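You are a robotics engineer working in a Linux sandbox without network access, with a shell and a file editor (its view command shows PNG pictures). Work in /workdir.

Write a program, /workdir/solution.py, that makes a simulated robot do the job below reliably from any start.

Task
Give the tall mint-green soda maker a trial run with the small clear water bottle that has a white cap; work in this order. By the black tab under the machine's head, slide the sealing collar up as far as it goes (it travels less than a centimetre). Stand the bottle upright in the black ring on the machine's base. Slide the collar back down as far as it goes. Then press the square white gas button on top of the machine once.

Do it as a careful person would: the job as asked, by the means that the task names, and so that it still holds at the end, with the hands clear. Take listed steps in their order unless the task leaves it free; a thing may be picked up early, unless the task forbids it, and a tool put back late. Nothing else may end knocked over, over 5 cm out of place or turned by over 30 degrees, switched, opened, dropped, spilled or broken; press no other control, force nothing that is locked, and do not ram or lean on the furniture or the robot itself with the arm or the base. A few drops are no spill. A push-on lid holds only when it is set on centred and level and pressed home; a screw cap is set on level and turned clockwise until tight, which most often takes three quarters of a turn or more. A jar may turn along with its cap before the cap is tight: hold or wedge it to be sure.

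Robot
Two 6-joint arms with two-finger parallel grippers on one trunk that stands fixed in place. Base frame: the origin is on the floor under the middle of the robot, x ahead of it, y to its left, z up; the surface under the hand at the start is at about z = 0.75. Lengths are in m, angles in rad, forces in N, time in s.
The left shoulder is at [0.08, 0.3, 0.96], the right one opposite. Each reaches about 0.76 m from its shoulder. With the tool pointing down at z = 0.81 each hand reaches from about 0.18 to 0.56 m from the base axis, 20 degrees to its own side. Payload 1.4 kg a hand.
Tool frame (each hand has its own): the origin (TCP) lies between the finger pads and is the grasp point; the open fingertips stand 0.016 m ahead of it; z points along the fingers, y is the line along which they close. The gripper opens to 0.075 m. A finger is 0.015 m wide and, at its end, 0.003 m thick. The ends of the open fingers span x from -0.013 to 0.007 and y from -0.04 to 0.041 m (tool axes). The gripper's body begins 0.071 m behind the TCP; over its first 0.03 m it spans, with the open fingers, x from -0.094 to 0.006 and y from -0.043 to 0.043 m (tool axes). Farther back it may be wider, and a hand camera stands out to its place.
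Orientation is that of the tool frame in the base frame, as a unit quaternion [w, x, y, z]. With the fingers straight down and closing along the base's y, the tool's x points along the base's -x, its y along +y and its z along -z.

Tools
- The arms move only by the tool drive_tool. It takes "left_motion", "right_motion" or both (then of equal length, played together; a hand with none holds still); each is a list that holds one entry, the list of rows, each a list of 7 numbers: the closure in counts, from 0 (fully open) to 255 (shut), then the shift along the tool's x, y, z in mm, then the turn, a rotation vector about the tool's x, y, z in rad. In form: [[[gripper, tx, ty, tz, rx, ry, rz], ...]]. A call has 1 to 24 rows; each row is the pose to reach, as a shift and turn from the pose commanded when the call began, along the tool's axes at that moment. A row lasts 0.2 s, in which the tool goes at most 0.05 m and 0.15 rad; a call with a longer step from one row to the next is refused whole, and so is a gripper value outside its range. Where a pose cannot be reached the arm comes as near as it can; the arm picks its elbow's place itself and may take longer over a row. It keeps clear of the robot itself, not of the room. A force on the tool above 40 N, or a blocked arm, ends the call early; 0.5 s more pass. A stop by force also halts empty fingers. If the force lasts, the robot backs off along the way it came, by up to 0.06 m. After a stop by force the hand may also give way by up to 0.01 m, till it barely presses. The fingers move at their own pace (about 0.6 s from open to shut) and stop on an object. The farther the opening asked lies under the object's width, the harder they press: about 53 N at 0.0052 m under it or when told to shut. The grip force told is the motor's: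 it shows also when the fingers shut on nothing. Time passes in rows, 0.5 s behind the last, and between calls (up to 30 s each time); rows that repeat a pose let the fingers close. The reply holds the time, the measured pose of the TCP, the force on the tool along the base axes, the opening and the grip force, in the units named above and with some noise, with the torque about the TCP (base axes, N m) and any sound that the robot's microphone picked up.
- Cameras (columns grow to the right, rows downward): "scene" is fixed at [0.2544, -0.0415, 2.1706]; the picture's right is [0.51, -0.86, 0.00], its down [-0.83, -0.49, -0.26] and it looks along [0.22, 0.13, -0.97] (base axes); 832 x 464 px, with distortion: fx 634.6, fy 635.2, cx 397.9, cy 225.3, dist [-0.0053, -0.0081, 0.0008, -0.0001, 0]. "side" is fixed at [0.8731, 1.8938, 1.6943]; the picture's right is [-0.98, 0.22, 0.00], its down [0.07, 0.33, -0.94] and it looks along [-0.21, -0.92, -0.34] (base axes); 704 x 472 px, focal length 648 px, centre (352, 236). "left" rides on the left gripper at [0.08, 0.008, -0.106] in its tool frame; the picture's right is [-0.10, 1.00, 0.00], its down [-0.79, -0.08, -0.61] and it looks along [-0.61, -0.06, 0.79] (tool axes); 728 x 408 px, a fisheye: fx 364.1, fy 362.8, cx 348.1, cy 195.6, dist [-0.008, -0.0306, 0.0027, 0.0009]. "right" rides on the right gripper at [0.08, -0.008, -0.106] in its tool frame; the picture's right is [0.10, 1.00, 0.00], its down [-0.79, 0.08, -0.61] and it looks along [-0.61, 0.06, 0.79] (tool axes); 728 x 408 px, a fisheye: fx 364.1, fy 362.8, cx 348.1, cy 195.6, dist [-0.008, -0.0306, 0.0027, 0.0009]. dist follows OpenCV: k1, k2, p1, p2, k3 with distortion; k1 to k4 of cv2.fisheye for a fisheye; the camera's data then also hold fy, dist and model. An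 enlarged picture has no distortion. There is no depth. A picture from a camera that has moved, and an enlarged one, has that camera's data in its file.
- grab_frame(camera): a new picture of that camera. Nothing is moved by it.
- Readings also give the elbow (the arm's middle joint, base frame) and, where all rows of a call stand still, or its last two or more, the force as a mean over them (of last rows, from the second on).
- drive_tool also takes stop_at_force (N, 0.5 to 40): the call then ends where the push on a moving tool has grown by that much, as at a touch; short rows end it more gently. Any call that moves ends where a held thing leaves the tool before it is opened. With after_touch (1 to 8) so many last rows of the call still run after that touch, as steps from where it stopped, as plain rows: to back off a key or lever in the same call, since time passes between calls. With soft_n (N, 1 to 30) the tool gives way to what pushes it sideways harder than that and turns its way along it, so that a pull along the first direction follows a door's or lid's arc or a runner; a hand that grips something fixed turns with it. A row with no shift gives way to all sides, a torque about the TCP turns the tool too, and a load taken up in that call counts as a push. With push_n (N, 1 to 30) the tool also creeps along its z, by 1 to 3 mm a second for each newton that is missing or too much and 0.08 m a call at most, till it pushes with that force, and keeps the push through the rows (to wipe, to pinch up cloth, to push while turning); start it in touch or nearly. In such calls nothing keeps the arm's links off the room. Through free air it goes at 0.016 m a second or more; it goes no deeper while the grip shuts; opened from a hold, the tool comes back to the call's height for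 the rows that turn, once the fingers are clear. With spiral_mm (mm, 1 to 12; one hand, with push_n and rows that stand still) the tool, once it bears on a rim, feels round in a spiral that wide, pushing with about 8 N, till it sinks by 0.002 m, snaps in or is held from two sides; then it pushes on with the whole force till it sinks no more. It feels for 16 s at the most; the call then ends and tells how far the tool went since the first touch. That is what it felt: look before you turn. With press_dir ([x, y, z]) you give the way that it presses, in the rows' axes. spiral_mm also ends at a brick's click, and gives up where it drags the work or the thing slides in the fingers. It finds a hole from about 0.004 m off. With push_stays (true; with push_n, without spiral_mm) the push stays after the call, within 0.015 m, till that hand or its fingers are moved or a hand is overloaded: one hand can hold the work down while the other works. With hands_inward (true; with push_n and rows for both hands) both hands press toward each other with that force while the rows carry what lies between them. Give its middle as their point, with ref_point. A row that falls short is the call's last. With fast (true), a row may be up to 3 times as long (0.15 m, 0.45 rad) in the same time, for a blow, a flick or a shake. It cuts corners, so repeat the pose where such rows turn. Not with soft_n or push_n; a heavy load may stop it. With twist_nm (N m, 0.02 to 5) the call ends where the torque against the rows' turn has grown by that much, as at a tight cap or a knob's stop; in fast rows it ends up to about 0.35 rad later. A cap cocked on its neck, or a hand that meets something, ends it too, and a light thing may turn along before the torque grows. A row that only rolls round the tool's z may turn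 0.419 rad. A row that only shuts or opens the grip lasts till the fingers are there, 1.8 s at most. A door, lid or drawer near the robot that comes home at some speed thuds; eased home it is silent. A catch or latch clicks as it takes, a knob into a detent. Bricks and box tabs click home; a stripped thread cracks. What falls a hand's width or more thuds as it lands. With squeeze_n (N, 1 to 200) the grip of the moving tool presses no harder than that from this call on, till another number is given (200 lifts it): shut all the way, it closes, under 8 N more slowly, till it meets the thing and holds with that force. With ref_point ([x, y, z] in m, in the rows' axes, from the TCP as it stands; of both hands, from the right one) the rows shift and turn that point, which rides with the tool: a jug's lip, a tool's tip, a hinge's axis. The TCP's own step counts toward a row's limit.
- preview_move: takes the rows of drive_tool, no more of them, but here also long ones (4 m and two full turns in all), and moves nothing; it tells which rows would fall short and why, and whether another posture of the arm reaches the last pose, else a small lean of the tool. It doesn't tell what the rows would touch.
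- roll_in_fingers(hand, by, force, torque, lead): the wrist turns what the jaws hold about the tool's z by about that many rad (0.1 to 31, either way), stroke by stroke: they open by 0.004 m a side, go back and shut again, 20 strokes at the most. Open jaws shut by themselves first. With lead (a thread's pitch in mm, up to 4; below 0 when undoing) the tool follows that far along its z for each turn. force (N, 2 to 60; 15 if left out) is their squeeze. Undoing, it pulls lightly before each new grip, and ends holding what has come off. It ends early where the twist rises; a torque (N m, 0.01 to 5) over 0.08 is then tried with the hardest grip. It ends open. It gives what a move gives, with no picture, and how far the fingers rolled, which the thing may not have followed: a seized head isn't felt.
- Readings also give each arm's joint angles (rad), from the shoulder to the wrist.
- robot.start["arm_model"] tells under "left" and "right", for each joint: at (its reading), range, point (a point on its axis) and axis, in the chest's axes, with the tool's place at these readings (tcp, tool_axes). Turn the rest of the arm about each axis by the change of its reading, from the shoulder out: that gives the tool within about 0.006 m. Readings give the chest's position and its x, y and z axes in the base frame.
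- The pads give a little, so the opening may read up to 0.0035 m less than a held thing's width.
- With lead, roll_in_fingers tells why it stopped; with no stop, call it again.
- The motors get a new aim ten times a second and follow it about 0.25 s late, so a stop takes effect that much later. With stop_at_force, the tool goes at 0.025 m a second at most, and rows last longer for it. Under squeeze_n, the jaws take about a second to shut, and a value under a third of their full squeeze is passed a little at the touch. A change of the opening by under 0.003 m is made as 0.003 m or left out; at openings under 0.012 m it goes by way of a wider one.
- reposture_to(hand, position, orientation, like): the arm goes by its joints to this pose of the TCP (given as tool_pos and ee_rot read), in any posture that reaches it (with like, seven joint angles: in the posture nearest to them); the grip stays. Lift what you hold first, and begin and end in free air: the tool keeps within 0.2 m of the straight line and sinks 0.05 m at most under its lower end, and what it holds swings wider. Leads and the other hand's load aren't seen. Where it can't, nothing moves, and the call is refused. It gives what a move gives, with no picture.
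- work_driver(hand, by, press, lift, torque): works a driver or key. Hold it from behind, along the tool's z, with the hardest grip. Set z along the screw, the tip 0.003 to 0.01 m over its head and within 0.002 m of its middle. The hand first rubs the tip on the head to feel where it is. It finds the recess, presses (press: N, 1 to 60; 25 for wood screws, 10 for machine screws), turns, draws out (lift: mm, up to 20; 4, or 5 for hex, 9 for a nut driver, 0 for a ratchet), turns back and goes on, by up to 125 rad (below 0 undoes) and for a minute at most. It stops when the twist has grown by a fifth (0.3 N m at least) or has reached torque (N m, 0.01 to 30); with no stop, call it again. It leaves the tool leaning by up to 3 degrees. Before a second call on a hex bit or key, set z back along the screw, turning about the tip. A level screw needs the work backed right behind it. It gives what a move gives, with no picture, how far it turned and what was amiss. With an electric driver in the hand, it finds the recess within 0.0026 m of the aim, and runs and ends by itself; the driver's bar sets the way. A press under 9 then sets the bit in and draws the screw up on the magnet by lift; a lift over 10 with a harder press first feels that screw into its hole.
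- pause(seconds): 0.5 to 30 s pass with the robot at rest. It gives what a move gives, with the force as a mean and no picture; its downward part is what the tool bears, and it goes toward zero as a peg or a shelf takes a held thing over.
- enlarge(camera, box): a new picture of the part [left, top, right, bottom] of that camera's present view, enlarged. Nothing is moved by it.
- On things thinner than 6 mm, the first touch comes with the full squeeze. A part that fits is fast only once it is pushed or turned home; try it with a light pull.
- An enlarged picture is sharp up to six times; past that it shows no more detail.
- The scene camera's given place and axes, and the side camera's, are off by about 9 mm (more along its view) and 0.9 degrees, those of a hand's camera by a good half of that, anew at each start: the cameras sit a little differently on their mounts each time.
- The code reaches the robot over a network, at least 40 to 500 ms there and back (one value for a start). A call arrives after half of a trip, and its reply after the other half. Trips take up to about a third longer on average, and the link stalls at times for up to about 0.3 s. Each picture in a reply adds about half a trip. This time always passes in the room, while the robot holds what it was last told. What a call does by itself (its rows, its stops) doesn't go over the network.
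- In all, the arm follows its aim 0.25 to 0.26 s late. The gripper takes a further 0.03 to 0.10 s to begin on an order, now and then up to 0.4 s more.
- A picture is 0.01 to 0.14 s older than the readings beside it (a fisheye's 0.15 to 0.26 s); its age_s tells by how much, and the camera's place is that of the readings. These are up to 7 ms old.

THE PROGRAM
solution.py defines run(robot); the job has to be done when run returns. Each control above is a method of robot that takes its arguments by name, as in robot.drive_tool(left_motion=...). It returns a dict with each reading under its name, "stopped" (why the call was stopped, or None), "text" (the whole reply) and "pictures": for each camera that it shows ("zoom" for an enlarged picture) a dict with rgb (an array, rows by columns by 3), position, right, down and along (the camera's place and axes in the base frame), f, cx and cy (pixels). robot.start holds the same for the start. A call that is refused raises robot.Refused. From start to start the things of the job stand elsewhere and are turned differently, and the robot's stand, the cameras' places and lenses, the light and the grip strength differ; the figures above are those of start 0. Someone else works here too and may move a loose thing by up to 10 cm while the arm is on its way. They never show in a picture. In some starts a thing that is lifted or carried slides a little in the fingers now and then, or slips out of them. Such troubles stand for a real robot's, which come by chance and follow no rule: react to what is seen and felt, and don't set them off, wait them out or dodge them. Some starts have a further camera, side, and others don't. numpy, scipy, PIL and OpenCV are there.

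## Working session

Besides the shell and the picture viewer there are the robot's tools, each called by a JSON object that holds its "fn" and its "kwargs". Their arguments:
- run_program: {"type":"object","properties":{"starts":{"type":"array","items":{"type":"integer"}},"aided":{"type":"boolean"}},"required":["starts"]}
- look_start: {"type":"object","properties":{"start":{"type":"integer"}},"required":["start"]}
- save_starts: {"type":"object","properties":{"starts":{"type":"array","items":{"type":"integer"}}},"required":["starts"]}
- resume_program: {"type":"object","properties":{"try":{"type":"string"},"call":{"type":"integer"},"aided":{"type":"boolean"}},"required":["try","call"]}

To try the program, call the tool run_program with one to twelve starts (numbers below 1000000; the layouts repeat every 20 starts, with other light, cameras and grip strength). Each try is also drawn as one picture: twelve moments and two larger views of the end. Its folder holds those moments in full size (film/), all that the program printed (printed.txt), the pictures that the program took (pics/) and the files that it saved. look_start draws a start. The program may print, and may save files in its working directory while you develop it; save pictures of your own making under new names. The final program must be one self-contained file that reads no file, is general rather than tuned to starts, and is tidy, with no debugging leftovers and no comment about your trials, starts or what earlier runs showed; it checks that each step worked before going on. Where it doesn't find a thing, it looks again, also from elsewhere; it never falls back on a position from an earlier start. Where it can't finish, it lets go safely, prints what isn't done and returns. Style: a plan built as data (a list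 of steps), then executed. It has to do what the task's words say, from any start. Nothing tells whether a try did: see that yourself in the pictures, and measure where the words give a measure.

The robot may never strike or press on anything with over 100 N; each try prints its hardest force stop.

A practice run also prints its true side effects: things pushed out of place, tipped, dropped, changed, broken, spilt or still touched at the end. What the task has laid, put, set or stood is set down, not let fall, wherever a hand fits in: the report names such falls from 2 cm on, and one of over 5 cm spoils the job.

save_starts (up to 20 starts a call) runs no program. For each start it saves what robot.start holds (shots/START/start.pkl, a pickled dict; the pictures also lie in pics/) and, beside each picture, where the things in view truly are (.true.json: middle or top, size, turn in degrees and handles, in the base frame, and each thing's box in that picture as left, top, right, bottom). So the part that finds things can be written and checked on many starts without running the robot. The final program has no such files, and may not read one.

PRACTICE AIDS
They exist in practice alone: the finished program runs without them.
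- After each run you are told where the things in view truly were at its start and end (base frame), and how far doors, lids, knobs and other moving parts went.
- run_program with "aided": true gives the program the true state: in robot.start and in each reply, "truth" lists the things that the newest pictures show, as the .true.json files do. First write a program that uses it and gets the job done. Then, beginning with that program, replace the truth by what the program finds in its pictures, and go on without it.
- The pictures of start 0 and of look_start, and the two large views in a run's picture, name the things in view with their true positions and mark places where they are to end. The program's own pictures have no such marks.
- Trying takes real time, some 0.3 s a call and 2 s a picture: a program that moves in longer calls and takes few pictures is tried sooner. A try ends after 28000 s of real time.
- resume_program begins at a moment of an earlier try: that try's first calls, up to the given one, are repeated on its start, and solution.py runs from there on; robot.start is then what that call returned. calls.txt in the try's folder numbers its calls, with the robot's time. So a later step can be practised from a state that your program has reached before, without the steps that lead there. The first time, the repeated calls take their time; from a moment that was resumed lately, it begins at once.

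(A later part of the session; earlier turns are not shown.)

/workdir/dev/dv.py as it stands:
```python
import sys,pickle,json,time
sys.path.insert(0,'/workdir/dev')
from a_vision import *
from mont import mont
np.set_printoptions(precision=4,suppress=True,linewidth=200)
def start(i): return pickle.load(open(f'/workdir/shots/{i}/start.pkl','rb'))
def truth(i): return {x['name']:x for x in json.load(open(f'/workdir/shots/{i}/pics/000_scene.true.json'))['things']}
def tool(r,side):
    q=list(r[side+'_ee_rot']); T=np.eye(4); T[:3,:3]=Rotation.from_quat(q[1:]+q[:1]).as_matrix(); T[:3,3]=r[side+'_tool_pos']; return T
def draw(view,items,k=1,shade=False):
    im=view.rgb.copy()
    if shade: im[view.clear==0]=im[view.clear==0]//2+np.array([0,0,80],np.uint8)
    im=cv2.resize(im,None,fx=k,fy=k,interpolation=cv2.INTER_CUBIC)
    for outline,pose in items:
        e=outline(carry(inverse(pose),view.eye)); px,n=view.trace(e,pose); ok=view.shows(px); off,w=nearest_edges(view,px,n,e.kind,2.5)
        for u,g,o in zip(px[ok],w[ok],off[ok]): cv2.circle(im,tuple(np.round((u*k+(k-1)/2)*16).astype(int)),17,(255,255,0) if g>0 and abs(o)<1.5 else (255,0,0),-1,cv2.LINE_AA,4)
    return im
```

```bash
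cd /workdir/dev && cat c_job.py
```

```text
# ---------------------------------------------------------------- the job

# How far a hand may be off when it looks: turn and shift.
WIDE, FAIR, FINE = (rad(4), 0.016), (rad(1.8), 0.006), (rad(1), 0.003)

LOOKOUT = facing((0.33, -0.3, 1.04), rad(28), rad(58))
TAB_MIDDLE = np.array([-0.06, 0.0, 0.239])
GRASP_HEIGHT, GRASP_DEPTH, GRASP_PITCH, CARRY_HEIGHT = 0.095, 0.008, rad(15), 0.016
RING_HEADING, GATE = rad(47), 0.135
BOTTLE_SQUEEZE, TAB_SQUEEZE, MOST_PUSH = 25, 50, 32


def backed(pose, back, rise=0.0):
    """A tool pose drawn back level, against its heading, and raised."""
    return pose_of(Z * rise - back * ahead(bearing(pose[:3, 2]))) @ pose


def grasp_pose(foot, heading, pitch):
    """A flatter hand takes the bottle higher up, which keeps its camera off the table."""
    height = GRASP_HEIGHT + 0.1 * (GRASP_PITCH - pitch)
    return facing(foot + Z * height + GRASP_DEPTH * ahead(heading), heading, pitch)


def fit_bottle(view, guess, lean, shift):
    return Fitter([view], bottle_outline, guess, carry(guess, Z * GRASP_HEIGHT), (lean, lean, 1e-4), shift).best()


class Job:
    """What is known of the things, and the steps that act on them."""

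    def __init__(self, robot):
        self.robot, self.arms = robot, []
        self.arms += [Arm(robot, side, self.arms) for side in ("left", "right")]
        self.left, self.right = self.arms
        self.machine = self.scene_place = None
        self.bottle = self.held = None
        self.collar_height = 0.0

    # ------------------------------------------------------------ looking

    def scene_view(self):
        view = View(self.robot.grab_frame(camera="scene")["pictures"]["scene"])
        if self.scene_place is not None:
            view.place = self.scene_place
        return view

    def find_machine(self):
        view = self.scene_view()
        fits = [Fitter([view], machine_outline, guess, carry(guess, Z * 0.15), rad([1, 1, 5]), 0.01).best()
                for guess in likely_machines(view)]
        fits = [fit for fit in fits if fit.share > 0.44]
        if not fits:
            raise Trouble("the soda maker isn't seen")
        pose = max(fits, key=lambda fit: fit.merit).pose
        motion = levelling(pose, view.eye, TABLE_Z + BASE_THICKNESS)
        self.machine, self.scene_place = motion @ pose, motion @ view.place

    def align(self, arm, view, spread):
        """Tells from the machine in a view where the hand truly is; False if it doesn't show."""
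        outline = machine_outline
        if self.bottle is not None:
            outline = machine_beside(carry(inverse(self.machine), self.bottle[:3, 3]))
        fit = Fitter([view], outline, self.machine, arm.place, *spread).best()
        if fit.share < 0.6:
            fit = max(fit, Fitter([view], outline, self.machine, arm.place, *WIDE).best(), key=lambda fit: fit.hits)
        if fit.share < 0.45 or fit.hits < 45:
            return False
        arm.correct(self.machine @ inverse(fit.pose), view)
        return True

    def locate(self, arm, spread):
        view = arm.look()
        if not self.align(arm, view, spread):
            raise Trouble(f"the {arm.side} hand doesn't see the soda maker where it was")
        return view

    def measure_collar(self, view):
        """How far the collar stands above its lowest place."""
        fits = [Fitter([view], collar_outline, self.machine @ pose_of(Z * height), view.eye, 1e-4,
                       (0.001, 0.001, 0.0015)).refine(np.zeros(6), (4, 3, 2.5))
                for height in np.linspace(0, COLLAR_TRAVEL, 3)]
        fit = max(fits, key=lambda fit: fit.hits)
        if fit.share < 0.25:
            raise Trouble("the collar's tab isn't seen")
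        self.collar_height = carry(inverse(self.machine), fit.pose[:3, 3])[2]

    def find_bottle(self):
        """Searches the table in the views from above and from the right hand."""
        self.right.travel(LOOKOUT)
        views = [self.scene_view(), self.locate(self.right, WIDE)]
        trials = []
        for guess in [guess for view in views for guess in likely_bottles(view, 4)]:
            trials.append([Fitter([view], bottle_outline, guess, guess[:3, 3], rad(0.3), (0.006, 0.006, 0.001))
                           .refine(np.zeros(6), (6, 4, 3, 2.5)) for view in views])
        fits = max(trials, key=lambda fits: sum(fit.share for fit in fits), default=[])
        if sum(fit.share for fit in fits) < 0.7:
            raise Trouble("no standing bottle is seen")
        self.bottle = pose_of([*max(fits, key=lambda fit: fit.share).pose[:2, 3], TABLE_Z])

    # ------------------------------------------------------------ pushing

    def push_till_click(self, arm, sign, clicks, holder=None):
        """Pushes up or down, harder and harder, until the arm has heard one more click."""
        arm.brace()
        for force in range(3, MOST_PUSH, 2):
            clicked = arm.clicks > clicks
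            if holder and force - 6 > -holder.load:
                holder.push(6 - force)
            if not (clicked and force > 20):
                arm.push(sign * force)
            if clicked:
                return
        if arm.clicks == clicks:
            raise Trouble(f"it doesn't give way to {MOST_PUSH} N")

    # ------------------------------------------------------------ the collar

    def hold_base(self):
        """Sets the left fingertips in the ring, so that the machine can't tip backward."""
        left = self.left
        hold = self.machine @ sideways((-0.012, 0.02, 0.007), rad(-55), rad(33))
        far, low, over = backed(hold, 0.15, 0.125), backed(hold, 0.07, 0.04), backed(hold, 0, 0.02)
        left.travel(far)
        self.locate(left, WIDE)
        left.exits = [(0.0, low), (0.0, far)]
        left.travel(low)
        left.grip(0.0, squeeze_n=30)
        self.locate(left, FAIR)
        left.exits.insert(0, (0.0, over))
        left.settle(over, 0.004)
        left.nudge(hold, 0.008)
        left.brace()
        left.push(-5)

    def face_tab(self):
        """Brings the right hand in front of the tab; gives the pose in which to pinch it."""
        right = self.right
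        standoff = self.machine @ sideways((-0.16, -0.04, 0.27), rad(6), rad(12))
        right.travel(LOOKOUT, standoff)
        right.exits = [(FULL_GAP, standoff), (FULL_GAP, LOOKOUT)]
        self.locate(right, WIDE)
        for heading in rad(np.arange(-6, 40, 3)):
            pinch = self.machine @ sideways(TAB_MIDDLE, heading, 0)
            beyond = pose_of(self.machine[:3, :3] @ (0.015, 0.02, 0.01)) @ pinch
            if right.margin(beyond) > 0.3 and right.reaches(backed(beyond, 0.07), beyond):
                right.travel(backed(pinch, 0.055))
                self.measure_collar(self.locate(right, FAIR))
                return pose_of(Z * self.collar_height) @ pinch
        raise Trouble("the tab is out of reach")

    def slide_collar(self, height):
        right, up = self.right, height > 0
        if up:
            self.hold_base()
        pinch, clicks = self.face_tab(), right.clicks
        right.grip(0.034)
        right.settle(backed(pinch, 0.04), 0.004)
        right.exits.insert(0, (0.03, backed(pinch, 0.055)))
        right.settle(pinch, 0.004)
        right.grip(0.0, rest=6, squeeze_n=TAB_SQUEEZE)
        if not 0.003 < right.gap < 0.008:
            raise Trouble("the fingers missed the tab")
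        self.push_till_click(right, 1 if up else -1, clicks, self.left if up else None)
        right.ease()
        right.exits, exits = [(0.03, backed(right.pose, 0.055))], right.exits[1:]
        right.leave()
        right.exits = exits
        self.measure_collar(self.locate(right, FAIR))
        if abs(self.collar_height - height) > 0.0025:
            raise Trouble("the collar isn't at the end of its travel")

    # ------------------------------------------------------------ the bottle

    def ring_pose(self, pitch):
        heading = turn_of(self.machine)[2] + RING_HEADING
        return grasp_pose(self.machine[:3, 3], heading, pitch)

    def plan_grasp(self):
        """The heading and pitch in which the right arm takes the bottle most easily."""
        foot = self.bottle[:3, 3]
        radial = bearing(foot - self.right.joints.points[0])
        choices = [(rad(turn), rad(pitch)) for turn in (0, 12, 24, 36, 48, 60) for pitch in (15, 20, 10, 6)]

        def ease(choice):
            grasp = grasp_pose(foot, radial + choice[0], choice[1])
            room = self.right.margin(backed(grasp, 0.11, 0.03), backed(grasp, 0.07), backed(grasp, -0.008, 0.03))
            return min(room, 0.25) - (room <= 0) - 0.1 * choice[0] - 0.8 * abs(choice[1] - GRASP_PITCH)

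        turn, pitch = max(choices, key=ease)
        if ease((turn, pitch)) < -0.9:
            raise Trouble("the bottle is out of reach")
        return radial + turn, pitch

    def sight_bottle(self, spread):
        """Looks from the right hand and notes where the bottle stands now."""
        view = self.right.look()
        aligned = self.align(self.right, view, spread)
        if aligned:
            fit = fit_bottle(view, self.bottle, rad(0.5), (0.008, 0.008, 0.002))
        else:
            fit = Fitter([view], bottle_outline, self.bottle, self.right.place, *spread).best()
        if fit.share < 0.4:
            raise Trouble("the bottle isn't where it was")
        if aligned:
            self.bottle = pose_of([*carry(fit.pose, Z * GRASP_HEIGHT)[:2], self.bottle[2, 3]])
        else:
            self.right.correct(self.bottle @ inverse(fit.pose), view)

    def take_bottle(self):
        right = self.right
        heading, pitch = self.plan_grasp()

        def grasp():
            return grasp_pose(self.bottle[:3, 3], heading, pitch)

        right.travel(backed(grasp(), 0.11, 0.03))
        right.exits = [(FULL_GAP, backed(grasp(), 0.11, 0.03)), (FULL_GAP, LOOKOUT)]
        self.sight_bottle(FAIR)
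        right.settle(backed(grasp(), 0.07), 0.003)
        right.exits.insert(0, (FULL_GAP, backed(grasp(), 0.07)))
        self.sight_bottle(FINE)
        right.settle(backed(grasp(), 0.042))
        right.settle(grasp())
        right.grip(0.0, rest=6, squeeze_n=BOTTLE_SQUEEZE)
        if not 0.05 < right.gap < 0.066:
            raise Trouble("the fingers missed the bottle")
        self.held = inverse(right.pose) @ self.bottle
        return heading, pitch

    def holding(self, near, foot):
        """The tool pose, near another, in which the held bottle is upright with its foot at a place."""
        bottle = near @ self.held
        upright = levelling(bottle, bottle[:3, 3], foot[2])
        return pose_of([*(foot - bottle[:3, 3])[:2], 0]) @ upright @ near

    def watch_bottle(self, guess):
        """The bottle's pose as the left hand's camera sees it beside the machine."""
        self.bottle = guess
        fit = fit_bottle(self.locate(self.left, FINE), guess, rad(3), 0.008)
        if fit.share < 0.4:
            raise Trouble("the bottle isn't seen at the machine")
        self.bottle = fit.pose
        return fit.pose

    def turn_watch(self, foot):
        """Sets the left hand so that it sees a place near the ring between its fingers."""
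        station = carry(self.machine, Z * 0.15 - 0.27 * ahead(rad(-62)))
        heading = bearing(foot - station) + rad(2)
        self.left.travel(facing(station + 0.105 * ahead(heading), heading, rad(50)))

    def bring_to(self, near, foot, tolerance):
        """Moves the held bottle until the left hand sees it upright with its foot at a place."""
        for _ in range(5):
            self.right.settle(self.holding(near, foot), tolerance / 2)
            bottle = self.watch_bottle(self.right.pose @ self.held)
            self.held = inverse(self.right.pose) @ bottle
            if np.linalg.norm(bottle[:3, 3] - foot) < tolerance and lean_of(bottle) < 8 * tolerance:
                return
        raise Trouble("the bottle doesn't stay straight in the fingers")

    def stand_bottle(self):
        left, right, ring = self.left, self.right, self.machine[:3, 3]
        self.turn_watch(carry(self.machine, -GATE * ahead(RING_HEADING)))
        self.locate(left, WIDE)
        self.find_bottle()
        heading, pitch = self.take_bottle()
        right.brace()
        right.push(BOTTLE_WEIGHT)
        over = ring + Z * CARRY_HEIGHT
        right.settle(self.holding(right.pose, [*self.bottle[:2, 3], over[2]]), 0.004)
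        place = self.ring_pose(pitch)
        gate = backed(place, GATE)
        before = over + gate[:3, 3] - place[:3, 3]
        right.travel(self.holding(gate, before), step=0.015)
        self.bring_to(gate, before, 0.005)
        self.turn_watch(ring)
        self.bring_to(place, over, 0.0035)
        right.settle(self.holding(place, ring + Z * 0.005))
        right.brace()
        right.push(-1.5)
        self.watch_bottle(pose_of(ring))
        place = right.pose
        right.exits = [(FULL_GAP, backed(place, 0.07)), (FULL_GAP, backed(place, 0.13, 0.03)), (FULL_GAP, LOOKOUT)]
        self.held = None
        right.leave()
        bottle = self.watch_bottle(pose_of(ring))
        if np.linalg.norm(bottle[:2, 3] - ring[:2]) > RING_INNER - BOTTLE_RADIUS or lean_of(bottle) > rad(2.5):
            raise Trouble("the bottle doesn't stand in the ring")

    # ------------------------------------------------------------ the button

    def press_button(self):
        left, heading = self.left, rad(-52)
        top = np.array([0.01, 0.0, BUTTON[1][2]]) - 0.016 * ahead(heading)
        touch = self.machine @ sideways(top + Z * 0.008, heading, rad(14))
        standoff, hover = backed(touch, 0.1, 0.04), backed(touch, 0, 0.02)
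        left.travel(backed(touch, 0.16, -0.05), standoff)
        left.exits = [(0.0, backed(touch, 0.18, 0.04))]
        self.locate(left, WIDE)
        left.grip(0.0, squeeze_n=30)
        clicks = left.clicks
        left.nudge(backed(touch, 0.03, 0.03), 0.02)
        self.locate(left, FAIR)
        left.exits.insert(0, (0.0, backed(touch, 0, 0.03)))
        left.settle(hover, 0.004)
        left.nudge(touch, 0.006)
        self.push_till_click(left, -1, clicks)


Step = namedtuple("Step", "name action arguments tries")

PLAN = [
    Step("find the soda maker", Job.find_machine, (), 1),
    Step("slide the collar up", Job.slide_collar, (COLLAR_TRAVEL,), 1),
    Step("stand the bottle in the ring", Job.stand_bottle, (), 1),
    Step("slide the collar down", Job.slide_collar, (0.0,), 1),
    Step("press the gas button", Job.press_button, (), 1),
]


def run(robot):
    job = Job(robot)
    for number, step in enumerate(PLAN):
        try:
            step.action(job, *step.arguments)
        except (Trouble, robot.Refused) as trouble:
            print(f"Trouble: {step.name}: {trouble}")
            return
        job.right.leave()
        job.left.leave()
        print("Done:", step.name)
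```

```bash
cd /workdir/dev && cat a_vision.py
```

```text
"""Trial run of the soda maker: collar up, bottle into the ring, collar down, gas button once.

The machine, the bottle and the fingers are found by fitting their outlines to the pictures.
The same fits tell where each hand truly is. Poses are 4 x 4 matrices in the base frame; the
machine's own frame has its origin in the middle of the ring, x to its back and z up.
"""
from collections import namedtuple

import cv2
import numpy as np
from scipy.spatial.transform import Rotation

rad = np.radians
X, Y, Z = np.eye(3)

TABLE_Z = 0.75

# The machine, in its own frame.
BASE_THICKNESS = 0.014
BASE = ((-0.06, -0.06, -BASE_THICKNESS), (0.16, 0.06, 0.0))
RING_INNER, RING_OUTER, RING_HEIGHT = 0.0412, 0.0467, 0.003
POSTS, POST_RADIUS = ((0.08, 0.048), (0.08, -0.048)), 0.006
HEAD = ((-0.035, -0.057, 0.263), (0.078, 0.057, 0.322))
DISPLAY = ((-0.035, 0.0, 0.292), 0.0302, 0.0112)
GAS_LABEL = ((0.0805, 0.0, 0.136), 0.0148, 0.0076)
BUTTON = ((-0.015, -0.025, 0.322), (0.035, 0.025, 0.33))
TAB = ((-0.075, -0.016, 0.2365), (-0.03, 0.016, 0.2415))
GASKET_RADIUS, GASKET_Z = 0.024, 0.233
COLLAR_TRAVEL = 0.0075

# The bottle, from the middle of its foot.
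BOTTLE_RADIUS, WATER_RADIUS, WATER_Z = 0.031, 0.0298, 0.115
CAP_RADIUS, CAP_Z, BOTTLE_HEIGHT = 0.016, 0.181, 0.2
BOTTLE_WEIGHT = 5.0

# A finger's outline in the tool frame: (x, z) of its inner face, (thickness, z) of its underside.
FULL_GAP = 0.075
FINGER_FACE = ((0.004, 0.0175), (-0.008, 0.012), (-0.0234, -0.008), (-0.0374, -0.03), (-0.0437, -0.038))
FINGER_BACK = ((0.0027, 0.014), (0.0066, -0.01), (0.0167, -0.035), (0.0249, -0.055))


# ---------------------------------------------------------------- poses

def unit(v):
    return v / np.linalg.norm(v, axis=-1, keepdims=True)


def pose_of(place=(0, 0, 0), turn=(0, 0, 0)):
    """A pose from a place and a rotation vector."""
    pose = np.eye(4)
    pose[:3, :3] = Rotation.from_rotvec(turn).as_matrix()
    pose[:3, 3] = place
    return pose


def turn_of(pose):
    return Rotation.from_matrix(pose[:3, :3]).as_rotvec()


def inverse(pose):
    return np.linalg.inv(pose)


def carry(pose, points):
    return np.asarray(points, float) @ pose[:3, :3].T + pose[:3, 3]


def about(pivot, turn, shift=(0, 0, 0)):
    """The motion that turns about a pivot and then shifts."""
    return pose_of(np.add(pivot, shift), turn) @ pose_of(np.negative(pivot))


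def moved(pose, turn, shift):
    """A pose turned about its own place and shifted, along the base axes."""
    return about(pose[:3, 3], turn, shift) @ pose


def way(start, end):
    """The turn and the shift that move one pose to another."""
    return turn_of(end @ inverse(start)), end[:3, 3] - start[:3, 3]


def levelling(pose, pivot, height):
    """The least turn about the pivot, and the rise, that stand a pose upright at a height."""
    axis = np.cross(pose[:3, 2], Z)
    motion = about(pivot, axis / np.sinc(lean_of(pose) / np.pi))
    return pose_of(Z * (height - (motion @ pose)[2, 3])) @ motion


def lean_of(pose):
    return np.arccos(np.clip(pose[2, 2], -1, 1))


def bearing(v):
    return np.arctan2(v[1], v[0])


def ahead(heading):
    return np.array([np.cos(heading), np.sin(heading), 0.0])


def facing(place, heading, pitch):
    """A tool pose whose fingers close level and point along a heading, pitched down."""
    return pose_of(place, Z * heading) @ pose_of(turn=Y * (np.pi / 2 + pitch))


def sideways(place, heading, pitch):
    """The same with the hand rolled: one finger over the other, the camera on the right."""
    return facing(place, heading, pitch) @ pose_of(turn=-Z * np.pi / 2)


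# ---------------------------------------------------------------- outlines

MINT, DARK, PALE, EITHER = range(4)
Edges = namedtuple("Edges", "points along outward kind")


def join(parts):
    return Edges(*(np.concatenate(field) for field in zip(*parts)))


def only(edges, keep):
    return Edges(*(field[keep] for field in edges))


def segment(a, b, outward, kind, spacing):
    a, b = np.array(a, float), np.array(b, float)
    n = max(2, round(np.linalg.norm(b - a) / spacing))
    points = a + np.outer((np.arange(n) + 0.5) / n, b - a)
    return Edges(points, np.tile(unit(b - a), (n, 1)), np.tile(outward, (n, 1)), np.full(n, kind))


def rod_sides(a, b, radius, eye, kind, spacing, sector=()):
    """The two lines along which a round rod is seen to end, where they lie in a sector."""
    a, b = np.array(a, float), np.array(b, float)
    along = unit(b - a)
    to_eye = eye - a - along * ((eye - a) @ along)
    sine = min(radius / np.linalg.norm(to_eye), 1.0)
    across = np.cross(along, unit(to_eye)) * np.sqrt(1 - sine ** 2)
    normals = (unit(to_eye) * sine + across, unit(to_eye) * sine - across)
    return [segment(a + radius * n, b + radius * n, n, kind, spacing)
            for n in normals if all(n @ side > 0 for side in sector)]


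def box_outline(box, rounding, eye, kind, spacing, axes=(0, 1)):
    low, high = np.add(box[0], rounding), np.subtract(box[1], rounding)
    parts = []
    for axis in axes:
        u, v = np.delete(np.eye(3), axis, 0)
        for sector in ((u, v), (u, -v), (-u, v), (-u, -v)):
            a = np.where(sum(sector) > 0, high, low)
            b = np.where(np.arange(3) == axis, high, a)
            parts += rod_sides(a, b, rounding, eye, kind, spacing, sector)
    return parts


def front_panel(panel, eye, kind):
    """The border of a panel that faces the machine's front."""
    middle, u, v = np.array(panel[0]), panel[1] * Y, panel[2] * Z
    if unit(eye - middle) @ X > -0.25:
        return []
    return [segment(middle + a - b, middle + a + b, unit(a), kind, 0.004)
            for a, b in ((u, v), (-u, v), (v, u), (-v, u))]


def rim(radius, z, eye, near, outward, kind, n):
    """The near or far half of a level circle; outward is +1, -1 (radial) or a direction."""
    angles = bearing(eye) + (0 if near else np.pi) + np.linspace(-1.35, 1.35, n)
    radial = np.column_stack([np.cos(angles), np.sin(angles), np.zeros(n)])
    outward = radial * outward if np.isscalar(outward) else np.tile(outward, (n, 1))
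    return Edges(radial * radius + Z * z, np.cross(Z, radial), outward, np.full(n, kind))


def behind_box(points, eye, box, margin):
    ray = eye - points + 1e-9
    a, b = (np.subtract(box[0], margin) - points) / ray, (np.add(box[1], margin) - points) / ray
    return np.maximum(a, b).min(1) > np.maximum(np.minimum(a, b).max(1), 0)


def behind_can(points, eye, middle, radius, low, high):
    ray, start = eye - points + 1e-9, points[:, :2] - middle
    a, b = (ray[:, :2] ** 2).sum(1), (start * ray[:, :2]).sum(1)
    root = np.sqrt(np.maximum(b * b - a * ((start ** 2).sum(1) - radius ** 2), 0))
    ends = np.array([low - points[:, 2], high - points[:, 2]]) / ray[:, 2]
    enter = np.maximum(np.maximum((-b - root) / a, ends.min(0)), 0)
    return np.minimum(np.minimum((-b + root) / a, ends.max(0)), 1) > enter


def behind_collar(points, eye):
    sweep = (TAB[0], np.add(TAB[1], Z * COLLAR_TRAVEL))
    return behind_box(points, eye, sweep, 0.002) | behind_can(points, eye, (0, 0), 0.028, GASKET_Z, 0.252)


def machine_outline(eye):
    """The edges of the machine's fixed parts that show from a place in its frame."""
    low = box_outline(BASE, 0.006, eye, MINT, 0.009)
    if unit(eye)[2] > 0.12:
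        low += [rim(RING_OUTER, 0, eye, True, 1, DARK, 16), rim(RING_OUTER, RING_HEIGHT, eye, False, 1, DARK, 16),
                rim(RING_INNER, RING_HEIGHT, eye, True, -1, DARK, 16), rim(RING_INNER, 0, eye, False, -1, DARK, 16)]
    for post in POSTS:
        low += rod_sides((*post, 0.03), (*post, 0.25), POST_RADIUS, eye, MINT, 0.012)
    low = join(low + front_panel(GAS_LABEL, eye, MINT))
    hidden = behind_box(low.points, eye, HEAD, -0.002)
    for post in POSTS:
        hidden |= behind_can(low.points, eye, post, POST_RADIUS - 0.001, 0, 0.26)
    high = box_outline(HEAD, 0.015, eye, MINT, 0.008, (0, 1, 2)) + front_panel(DISPLAY, eye, PALE)
    if unit(eye - BUTTON[1])[2] > 0.25:
        high += box_outline(BUTTON, 0.001, eye, PALE, 0.005)
    edges = join([only(low, ~hidden)] + high)
    gas_cylinder = behind_can(edges.points, eye, (0.116, 0), 0.034, 0, 0.315)
    return only(edges, ~gas_cylinder & ~behind_collar(edges.points, eye))


def machine_beside(foot):
    """The machine's outline without what a bottle hides that stands at a place in its frame."""
    def outline(eye):
        edges = machine_outline(eye)
        return only(edges, ~behind_can(edges.points, eye, foot[:2], BOTTLE_RADIUS + 0.003, foot[2], foot[2] + CAP_Z))
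    return outline


def collar_outline(eye):
    """The edges of the tab and of the gasket under the collar, with the collar down."""
    gasket = only(rim(GASKET_RADIUS, GASKET_Z, eye, eye[2] > GASKET_Z, -Z, DARK, 18), slice(2, -2))
    return join(box_outline(TAB, 0.002, eye, DARK, 0.003) + [gasket])


def bottle_outline(eye):
    """The edges of the bottle's body, water level and cap."""
    side = (BOTTLE_RADIUS + WATER_RADIUS) / 2
    parts = rod_sides(Z * 0.008, Z * WATER_Z, side, eye, EITHER, 0.005)
    parts += rod_sides(Z * CAP_Z, Z * BOTTLE_HEIGHT, CAP_RADIUS, eye, EITHER, 0.003)
    slope = unit(eye - Z * WATER_Z)[2]
    water = PALE if slope > 0.7 else EITHER
    if slope > 0.1:
        parts += [rim(WATER_RADIUS, WATER_Z, eye, True, -Z, water, 14)]
    parts += [rim(WATER_RADIUS, WATER_Z, eye, slope < 0, Z, water, 14),
              rim(WATER_RADIUS, 0.001, eye, True, -Z, EITHER, 12)]
    cap = [rim(CAP_RADIUS, BOTTLE_HEIGHT, eye, eye[2] < BOTTLE_HEIGHT, Z, EITHER, 10),
           rim(CAP_RADIUS, CAP_Z, eye, True, -Z, EITHER, 8)]
    body = join(parts)
    under_cap = behind_can(body.points, eye, (0, 0), CAP_RADIUS - 0.001, CAP_Z - 0.008, BOTTLE_HEIGHT)
    return join([only(body, ~under_cap)] + cap)


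def finger_corners(side, gap):
    face = [(x, side * gap / 2, z) for x, z in FINGER_FACE]
    back = [(0.006, side * (gap / 2 + thickness), z) for thickness, z in FINGER_BACK]
    return face, back


def fingers_outline(_eye):
    """The edges of the open fingers as their hand's camera sees them."""
    parts = []
    for side in (1, -1):
        face, back = finger_corners(side, FULL_GAP)
        parts += [segment(a, b, -side * Y, DARK, 0.002) for a, b in zip(face, face[1:])]
        parts += [segment(a, b, side * Y, DARK, 0.002) for a, b in zip(back, back[1:])]
        parts += [segment(face[0], (0.004, back[0][1], face[0][2]), Z, DARK, 0.0006)]
    return join(parts)


# ---------------------------------------------------------------- pictures

class View:
    """A picture with its camera; maps holds each pixel's greenness and log brightness."""

    def __init__(self, picture):
        self.rgb = picture["rgb"]
        self.place = np.eye(4)
        axes = np.column_stack([picture[name] for name in ("right", "down", "along")])
        self.place[:3] = np.column_stack([Rotation.from_matrix(axes).as_matrix(), picture["position"]])
        self.focal = np.array([picture["f"], picture.get("fy", picture["f"])])
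        self.centre = np.array([picture["cx"], picture["cy"]])
        self.fisheye = picture.get("model") == "fisheye"
        self.dist = np.asarray(picture.get("dist", np.zeros(5)), float)
        smooth = cv2.GaussianBlur(self.rgb.astype(np.float32), (0, 0), 0.7)
        red, green = smooth[..., 0], smooth[..., 1]
        self.maps = np.dstack([(green - red) / (green + red + 40), np.log(smooth.mean(2) + 25)])
        self.clear = np.zeros(self.rgb.shape[:2], np.uint8)
        self.clear[3:-3, 3:-3] = 1

    @property
    def eye(self):
        return self.place[:3, 3]

    def pixels(self, points):
        seen = carry(inverse(self.place), points)
        across = np.linalg.norm(seen[..., :2], axis=-1) + 1e-12
        angle = np.minimum(np.arctan2(across, seen[..., 2]), 1.3 if self.fisheye else 0.95)
        if self.fisheye:
            radius = angle * np.polyval([*self.dist[::-1], 1], angle ** 2)
        else:
            radius = np.tan(angle) * np.polyval([*self.dist[[4, 1, 0]], 1], np.tan(angle) ** 2)
        return seen[..., :2] * (radius / across)[..., None] * self.focal + self.centre

    def block(self, corners):
        """Marks what lies behind a convex body as not to be used."""
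        corners = np.asarray(corners)
        between = ((corners[:, None] + corners) / 2).reshape(-1, 3)
        hull = cv2.convexHull(self.pixels(between).astype(np.int32))
        cv2.fillPoly(self.clear, [hull], 0)
        cv2.polylines(self.clear, [hull], True, 0, 5)

    def shows(self, pixels):
        return lookup(self.clear, pixels) > 0

    def trace(self, edges, pose):
        """The edges' pixels, and the directions there in which they face outward."""
        pixels = self.pixels(carry(pose, edges.points))
        along = self.pixels(carry(pose, edges.points + 1e-4 * edges.along)) - pixels
        normals = unit(along[:, ::-1] * (1, -1) + 1e-12)
        outward = self.pixels(carry(pose, edges.points + 1e-4 * edges.outward)) - pixels
        return pixels, normals * np.where((outward * normals).sum(1) < 0, -1, 1)[:, None]

    def slopes(self, blur):
        maps = cv2.GaussianBlur(self.maps, (0, 0), blur)
        slopes = np.dstack([cv2.Sobel(maps, -1, 1, 0), cv2.Sobel(maps, -1, 0, 1)]) * (blur * 2.5 / 8)
        return slopes * self.clear[..., None]


def lookup(image, pixels):
    grid = pixels.reshape(len(pixels), -1, 2).astype(np.float32)
    found = cv2.remap(image, grid[..., 0], grid[..., 1], cv2.INTER_LINEAR)
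    return found.reshape(pixels.shape[:-1] + image.shape[2:])


def strength(change, kind):
    """How well an outward change of (greenness, brightness) suits each kind of edge."""
    green, bright, kind = change[..., 0] / 0.05, change[..., 1] / 0.13, kind[:, None]
    return np.select([kind == MINT, kind == DARK, kind == PALE], [-green, bright, -bright], np.hypot(green, bright))


def rough_scores(slopes, pixels, normals, kind):
    """For edges placed in many ways (pixels: edge, way, 2), how well each way fits."""
    slope = lookup(slopes, pixels)
    dx, dy = normals[:, None, :1], normals[:, None, 1:]
    across, along = slope[..., :2] * dx + slope[..., 2:] * dy, slope[..., 2:] * dx - slope[..., :2] * dy
    clutter = strength(along, np.full(len(kind), EITHER))
    return np.tanh(strength(across, kind) / (1.5 + 2 * clutter)).sum(0)


def nearest_edges(view, pixels, normals, kind, reach):
    """For each outline point, the offset of the best edge within reach, and its weight."""
    steps = np.arange(-reach - 1.5, reach + 1.6, 0.5)
    line = pixels[:, None] + steps[:, None] * normals[:, None]
    aside = normals[:, None, ::-1] * (2, -2)
    profile = sum(lookup(view.maps, line + k * aside) for k in (-1, 0, 1)) / 3
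    response = strength(profile[:, 4:] - profile[:, :-4], kind)
    before, here, after, steps = response[:, :-2], response[:, 1:-1], response[:, 2:], steps[3:-3]
    merit = (here > before) * (here >= after) * (here > 0.5) * np.tanh(here / 2)
    best = np.arange(len(pixels)), (merit * np.exp(-0.5 * (steps / reach) ** 2)).argmax(1)
    bend = np.minimum(before[best] - 2 * here[best] + after[best], -1e-6)
    offsets = steps[best[1]] + np.clip(0.25 * (before[best] - after[best]) / bend, -0.5, 0.5)
    return offsets, merit[best]


# ---------------------------------------------------------------- fitting

Fit = namedtuple("Fit", "pose share hits merit")


class Fitter:
    """Fits an outline to views; the pose may turn about a pivot and shift, by about the spreads."""

    def __init__(self, views, outline, guess, pivot, turn, shift):
        self.views, self.outline, self.guess, self.pivot = views, outline, guess, pivot
        self.spread = np.r_[np.broadcast_to(turn, 3), np.broadcast_to(shift, 3)]

    def pose(self, state):
        change = state * self.spread
        return about(self.pivot, change[:3], change[3:]) @ self.guess

    def visible(self, view, pose):
        edges = self.outline(carry(inverse(pose), view.eye))
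        pixels, normals = view.trace(edges, pose)
        shown = view.shows(pixels)
        return only(edges, shown), pixels[shown], normals[shown]

    def solve(self, state, marks, slack):
        """Moves the pose so that outline points meet their marks, along the normals."""
        def misses(trial):
            pose = self.pose(trial)
            return np.concatenate([((view.pixels(carry(pose, points)) - pixels) * normals).sum(1)
                                   for view, points, pixels, normals, _ in marks])

        for _ in range(3):
            miss = misses(state)
            slope = np.array([misses(state + step) - miss for step in 1e-3 * np.eye(6)]) / 1e-3
            weight = np.concatenate([mark[-1] for mark in marks]) / (1 + (miss / slack) ** 2) / (1 + slack) ** 2
            state = state - np.linalg.solve((slope * weight) @ slope.T + np.eye(6), (slope * weight) @ miss + state)
        return state

    def refine(self, state, reaches=(7, 5, 3, 2.5)):
        for reach in reaches:
            marks, agree = [], []
            for view in self.views:
                edges, pixels, normals = self.visible(view, self.pose(state))
                if len(pixels):
                    offsets, weight = nearest_edges(view, pixels, normals, edges.kind, reach)
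                    marks.append((view, edges.points, pixels + offsets[:, None] * normals, normals, weight))
                    agree.extend(np.sqrt(weight) * np.exp(-0.5 * (offsets / 1.3) ** 2))
            if not marks:
                return Fit(self.guess, 0.0, 0.0, -np.inf)
            state = self.solve(state, marks, reach / 3.5)
        return Fit(self.pose(state), np.mean(agree), np.sum(agree), np.sum(agree) - 0.5 * state @ state)

    def rough_states(self, count):
        """Slides, rolls and scales the outline over the first view; gives the best few starts."""
        view, step = self.views[0], 3
        edges, pixels, normals = self.visible(view, self.guess)
        if len(pixels) < 20:
            return []
        middle = carry(self.guess, edges.points.mean(0))
        distance = np.linalg.norm(middle - view.eye)
        turn, shift = self.spread[:3].max(), self.spread[3:].max()
        span = 2 * view.focal[0] * np.hypot(turn * np.linalg.norm(middle - self.pivot), shift) / distance
        line = np.arange(-(min(span, 75) // step + 1), min(span, 75) // step + 2) * step
        shifts = np.stack(np.meshgrid(line, line), -1).reshape(-1, 2)
        slopes, centre, trials = view.slopes(step * 0.8), pixels.mean(0), []
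        for roll in np.arange(-round(turn / 0.025), round(turn / 0.025) + 1) * 0.04:
            for scale in 1 + np.arange(-round(shift / distance / 0.035), round(shift / distance / 0.035) + 1) * 0.05:
                warp = scale * pose_of(turn=Z * roll)[:2, :2]
                placed = ((pixels - centre) @ warp.T + centre)[:, None] + shifts
                scores = rough_scores(slopes, placed, normals, edges.kind)
                trials += [(scores[k], placed[:, k].copy()) for k in np.argsort(-scores)[:8]]
        chosen = []
        for _, placed in sorted(trials, key=lambda trial: -trial[0]):
            if len(chosen) < count and all(np.abs(placed - other).max() > 8 for other in chosen):
                chosen.append(placed)
        weight = np.ones(len(pixels))
        return [self.solve(np.zeros(6), [(view, edges.points, placed, normals, weight)], 5) for placed in chosen]

    def best(self):
        fits = [self.refine(state) for state in [np.zeros(6)] + self.rough_states(5)]
        return max(fits, key=lambda fit: fit.merit)


def table_spots(spacing=0.008):
    x, y = np.meshgrid(np.arange(0.28, 0.96, spacing), np.arange(-0.62, 0.5, spacing))
    return np.column_stack([x.ravel(), y.ravel(), np.full(x.size, TABLE_Z)])


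def likely_poses(view, outline, spots, yaws, count):
    """The upright poses, among spots and yaws, at which an outline fits a view best."""
    scale = view.focal[0] / np.linalg.norm(np.median(spots, 0) - view.eye) if len(spots) else 0
    slopes, cells, trials = view.slopes(max(1.2, 0.003 * scale)), np.floor(spots[:, :2] / 0.08), []
    for cell in np.unique(cells, axis=0):
        group = spots[(cells == cell).all(1)]
        for yaw in yaws:
            pose = pose_of(group.mean(0), Z * yaw)
            edges = outline(carry(inverse(pose), view.eye))
            placed = view.pixels(carry(pose, edges.points)[:, None] + group - group.mean(0))
            scores = rough_scores(slopes, placed, view.trace(edges, pose)[1], edges.kind) / len(edges.kind)
            trials += [(scores[k], group[k], yaw) for k in np.argsort(-scores)[:3]]
    chosen = []
    for _, spot, yaw in sorted(trials, key=lambda trial: -trial[0]):
        if len(chosen) < count and all(np.linalg.norm(spot - other[:3, 3]) > 0.03 for other in chosen):
            chosen.append(pose_of(spot, Z * yaw))
    return chosen


def likely_machines(view):
    """Candidate poses of the machine: where its head would stand, the picture must be mint."""
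    spots = table_spots() + Z * BASE_THICKNESS
    inside_head = [(0.02 + 0.035 * np.cos(a), 0.04 * np.sin(a), 0.292) for a in np.arange(8) * np.pi / 4]
    green = lookup(view.maps, view.pixels(spots + np.array(inside_head)[:, None]))[..., 0]
    mint = ((green > 0.08) & (green < 0.55)).mean(0) >= 0.5
    return likely_poses(view, machine_outline, spots[mint], rad(np.arange(-48, 49, 8)), 3)


def likely_bottles(view, count):
    """Candidate poses of the standing bottle: its cap and water must be pale."""
    spots = table_spots()
    pixels = view.pixels(spots + Z * np.array([WATER_Z - 0.003, BOTTLE_HEIGHT - 0.005])[:, None, None])
    green, bright = lookup(view.maps, pixels).transpose(2, 0, 1)
    pale = (np.abs(green) < 0.15) & (bright > np.median(view.maps[..., 1]) - 0.2)
    return likely_poses(view, bottle_outline, spots[pale.all(0)], [0.0], count)
```

```bash
cd /workdir/dev && cat x_hooks.py build.sh tr.sh rv.py; cat plan_t.py; ls /workdir /workdir/runs /workdir/dev
```

```text
# ================================================================ development hooks
import pickle as _pk, sys as _sys, time as _time
np.set_printoptions(precision=4, suppress=True, linewidth=220)
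LOG, LINES, TRUTH, STATE = [], [], {}, dict(t=0)
def _say(*a): LINES.append(' '.join(str(x) for x in a))
def _caller():
    f, names = _sys._getframe(2), []
    while f:
        if f.f_code.co_name in vars(Job) or f.f_code.co_name in ('nudge', 'travel', 'push', 'grip', 'leave', 'settle'): names.append(f.f_code.co_name)
        f = f.f_back
    return '/'.join(names[:3][::-1])
def _truth():
    out = ''
    T = TRUTH
    if 'soda maker sealing collar' in T: out += ' col=%.1f' % (1000 * T['soda maker sealing collar']['now'])
    if 'soda maker gas button' in T and T['soda maker gas button']['now'] > 1e-4: out += ' btn=%.1f' % (1000 * T['soda maker gas button']['now'])
    if 'soda maker stand' in T:
        c = np.array(T['soda maker stand']['top']); out += ' M=%s' % c if np.abs(c - STATE.setdefault('M0', c)).max() > 0.0015 else ''
        if 'spring water bottle' in T: b = T['spring water bottle']; out += ' B=%s/%s' % (((np.array(b['centre']) - c - Z * .1) * 1000).round(), b['tilt'])
    return out
class _Robot:
    def __init__(self, robot): self._r = robot; self.start = robot.start; self.Refused = robot.Refused; self._note(robot.start)
    def _note(self, r):
        if r.get('truth'): TRUTH.update({t['name']: t for t in r['truth']})
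        if 'time_s' in r: STATE['t'] = r['time_s']
        if 'left_tool_pos' in r: STATE['reply'] = {k: v for k, v in r.items() if k != 'pictures'}
    def __getattr__(self, name):
        def call(**kw):
            r = getattr(self._r, name)(**kw); self._note(r); STATE['calls'] = STATE.get('calls', 0) + 1
            if name == 'preview_move' and 'would fall short' in r['text']: _say('   preview:', r['text'][:260].replace('\n', ' | '))
            if name not in ('preview_move', 'grab_frame', 'enlarge'):
                extra = [l for l in r['text'].split('\n') if not l.startswith(('left_', 'right_', 'chest', 'time_s', 'left joints', 'right joints', 'stops so far'))]
                if extra: _say('   !!', name, extra)
            return r
        return call
def _rel(p):
    M = STATE['job'].machine
    return (carry(inverse(M), p) * 1000).round(1) if M is not None else p
def _wrap_move(name):
    plain = getattr(Arm, name)
    def f(self, *a, **k):
        calls = STATE.get('calls', 0)
        try: return plain(self, *a, **k)
        finally:
          if STATE.get('calls', 0) > calls:
            r = STATE['reply']; miss = ''
            if name in ('nudge', 'travel'):
                t, s = way(a[-1] if name == 'travel' else a[0], self.pose); miss = 'miss %s %.1f' % ((s * 1000).round(1), np.degrees(np.linalg.norm(t)))
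                miss += ' drag %s' % (self.drag() * 1000).round().astype(int)
            elif name == 'push': miss = 'load %.1f rise %.1f' % (a[0], 1000 * (self.reading[2, 3] - self.braced[2, 3]))
            _say('#%d' % STATE.get('calls', 0), '%.0f' % STATE['t'], self.side[0], _caller(), name, _rel(self.place), miss, 'F', np.array(r[self.side + '_contact_force']).round(), 'gap', self.gap, _truth())
    setattr(Arm, name, f)
for _n in ('nudge', 'travel', 'push', 'grip'): _wrap_move(_n)
def _keep(view, tag):
    view.log = dict(tag=tag, rgb=view.rgb, place=view.place.copy(), place0=view.place.copy(), focal=view.focal, centre=view.centre, fisheye=view.fisheye, dist=view.dist, clear=view.clear, items=[], truth=dict(TRUTH), machine=STATE['job'].machine, fits=[])
    LOG.append(view.log); return view
_look = Arm.look
def _look2(self):
    v = _keep(_look(self), self.side[0] + ' ' + _caller()); v.log['tool'] = self.pose; v.log['gap'] = self.gap; v.log['reading'] = self.reading.copy(); return v
Arm.look = _look2
_scene = Job.scene_view
Job.scene_view = lambda self: _keep(_scene(self), 'scene')
_correct = Arm.correct
def _correct2(self, motion, view):
    before = self.place
    _correct(self, motion, view); view.log['place'] = view.place.copy(); view.log['tool'] = self.pose
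    view.log['items'] = [(o, motion @ p) for o, p in view.log['items']]
    _say('      correct', ((self.place - before) * 1000).round(1), np.degrees(turn_of(motion)).round(1), '-> err', np.degrees(self.error[:6]).round(1), (self.error[6:] * 1000).round(1))
Arm.correct = _correct2
_best = Fitter.best
def _best2(self):
    f = _best(self); v = self.views[0]
    if hasattr(v, 'log'):
        name = self.outline.__name__ if self.outline.__name__ != 'outline' else 'machine_outline'
        v.log['items'] = [i for i in v.log['items'] if i[0] != name] + [(name, f.pose)]
        v.log['fits'].append(dict(outline=name, guess=self.guess, pivot=self.pivot, spread=self.spread, place=v.place.copy(), pose=f.pose, share=f.share))
        more = ''
        if self.outline is bottle_outline: more = 'mid %s foot %s lean %.1f %s' % (_rel(carry(f.pose, Z * .1) - Z * .1), _rel(f.pose[:3, 3]), np.degrees(lean_of(f.pose)), _truth())
        _say('    view', len(LOG) - 1, v.log['tag'], name[:-8], 'share %.2f hits %.0f' % (f.share, f.hits), more)
    return f
Fitter.best = _best2
_mc = Job.measure_collar
def _mc2(self, view):
    _mc(self, view); view.log['items'].append(('collar_outline', self.machine @ pose_of(Z * self.collar_height))); _say('      collar %.1f' % (1000 * self.collar_height), _truth())
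Job.measure_collar = _mc2
_fb = Job.find_bottle
def _fb2(self):
    _fb(self); _say('      found bottle', _rel(self.bottle[:3, 3]), _truth())
Job.find_bottle = _fb2
_init = Job.__init__
def _init2(self, robot): STATE['job'] = self; _init(self, robot)
Job.__init__ = _init2
_print = print
def print(*a, **k): _say('>>>', *a); _print('%.0f' % STATE['t'], *a, **k)
_run = run
def run(robot):
    try: _run(_Robot(robot))
    finally:
        _pk.dump(LOG, open('log.pkl', 'wb')); open('trace.txt', 'w').write('\n'.join(LINES) + '\n')
#!/bin/bash
# build.sh [final]
cd /workdir/dev
cat a_vision.py b_arm.py c_job.py > lib.py
if [ "$1" = final ]; then cp lib.py ../solution.py; else cat lib.py x_hooks.py $1 > ../solution.py; fi
python3 -m py_compile ../solution.py && rm -rf ../__pycache__ && echo built
#!/bin/bash
# tr.sh RUN [from-pattern] [to-pattern]
f=$(ls -d /workdir/runs/$1* | head -1)/trace.txt
sed -n "/${2:-.}/,/${3:-ZZZZ}/p" $f | sed 's/  */ /g; s/\[ /[/g; s/ \]/]/g; s/\. / /g; s/\.\]/]/g; s/stand_bottle\///; s/slide_collar\///; s/ col=0.0 / /; s/ gap 0.07[45][0-9]*//; s/\/settle//' | cut -c1-230
from dv import *
import a_vision as A, glob
def views(run):
    out=[]
    for e in pickle.load(open(glob.glob(f'/workdir/runs/{run}*')[0]+'/log.pkl','rb')):
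        P=e['place']; v=View(dict(rgb=e['rgb'],position=P[:3,3],right=P[:3,0],down=P[:3,1],along=P[:3,2],f=e['focal'][0],fy=e['focal'][1],cx=e['centre'][0],cy=e['centre'][1],dist=e['dist'],model='fisheye' if e['fisheye'] else None))
        v.clear=e['clear']; v.tag=e['tag']; v.items=[(getattr(A,o),p) for o,p in e['items']]; v.e=e; out.append(v)
    return out
def sheet(V,idx=None,out='/workdir/v/m.png',cols=2,size=(728,408),items=None):
    ims=[]
    for i in (idx if idx is not None else range(len(V))):
        v=V[i]; im=draw(v,v.items if items is None else items)
        if v.fisheye: im=im[::-1,::-1]
        im=np.ascontiguousarray(cv2.resize(im,size,interpolation=cv2.INTER_AREA)); cv2.putText(im,f"{i} {v.tag}",(5,18),0,0.55,(0,255,255),2); ims.append(im)
    mont(ims,out,cols)
if __name__=='__main__':
    V=views(sys.argv[1]); sheet(V,[int(a) for a in sys.argv[2:]] or None)
from lib import *
import pickle,json,time
S=pickle.load(open('/workdir/shots/0/start.pkl','rb'))
class R: start=S
job=Job(R)
print('lookout',job.right.margin(LOOKOUT))
for s in range(20):
    T={t['name']:t for t in json.load(open(f'/workdir/shots/{s}/pics/000_scene.true.json'))['things']}
    job.machine=pose_of(T['soda maker stand']['top']); job.bottle=pose_of([*T['spring water bottle']['centre'][:2],.75])
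    t=time.time(); h,p=job.plan_grasp(); g=grasp_pose(job.bottle[:3,3],h,p); pl=job.ring_pose(p)
    m=lambda x:round(job.right.margin(x),2)
    print(s,job.bottle[:2,3],'h %.0f p %.0f'%(np.degrees(h),np.degrees(p)),[m(x) for x in (backed(g,.11,.03),backed(g,.07),g)],'place',[m(x) for x in (backed(pl,.14,.016),pl,backed(pl,.13,.03))],'%.1fs'%(time.time()-t))
/workdir:
dev
pics
runs
shots
solution.py
start0
v

/workdir/dev:
a_vision.py
b_arm.py
b_arm_old.py
build.sh
c_job.py
calib.pkl
calib.py
chk.py
col.py
dv.py
e1.py
e2.py
e3.py
e4.py
e5.py
e6.py
e7.py
fing.py
fric.py
kin.py
lib.py
lib0.py
meas.py
model0.py
mont.py
plan_t.py
reach.py
rv.py
sc.py
show.py
stiff.py
tr.sh
vis0.py
x_hooks.py

/workdir/runs:
002_start0
003_start0
004_start4
006_start0
007_start0
008_start0
009_start0
010_start0
011_start0
011_start13
011_start3
012_start0
012_start13
013_start13
013_start2
013_start3
013_start5
```

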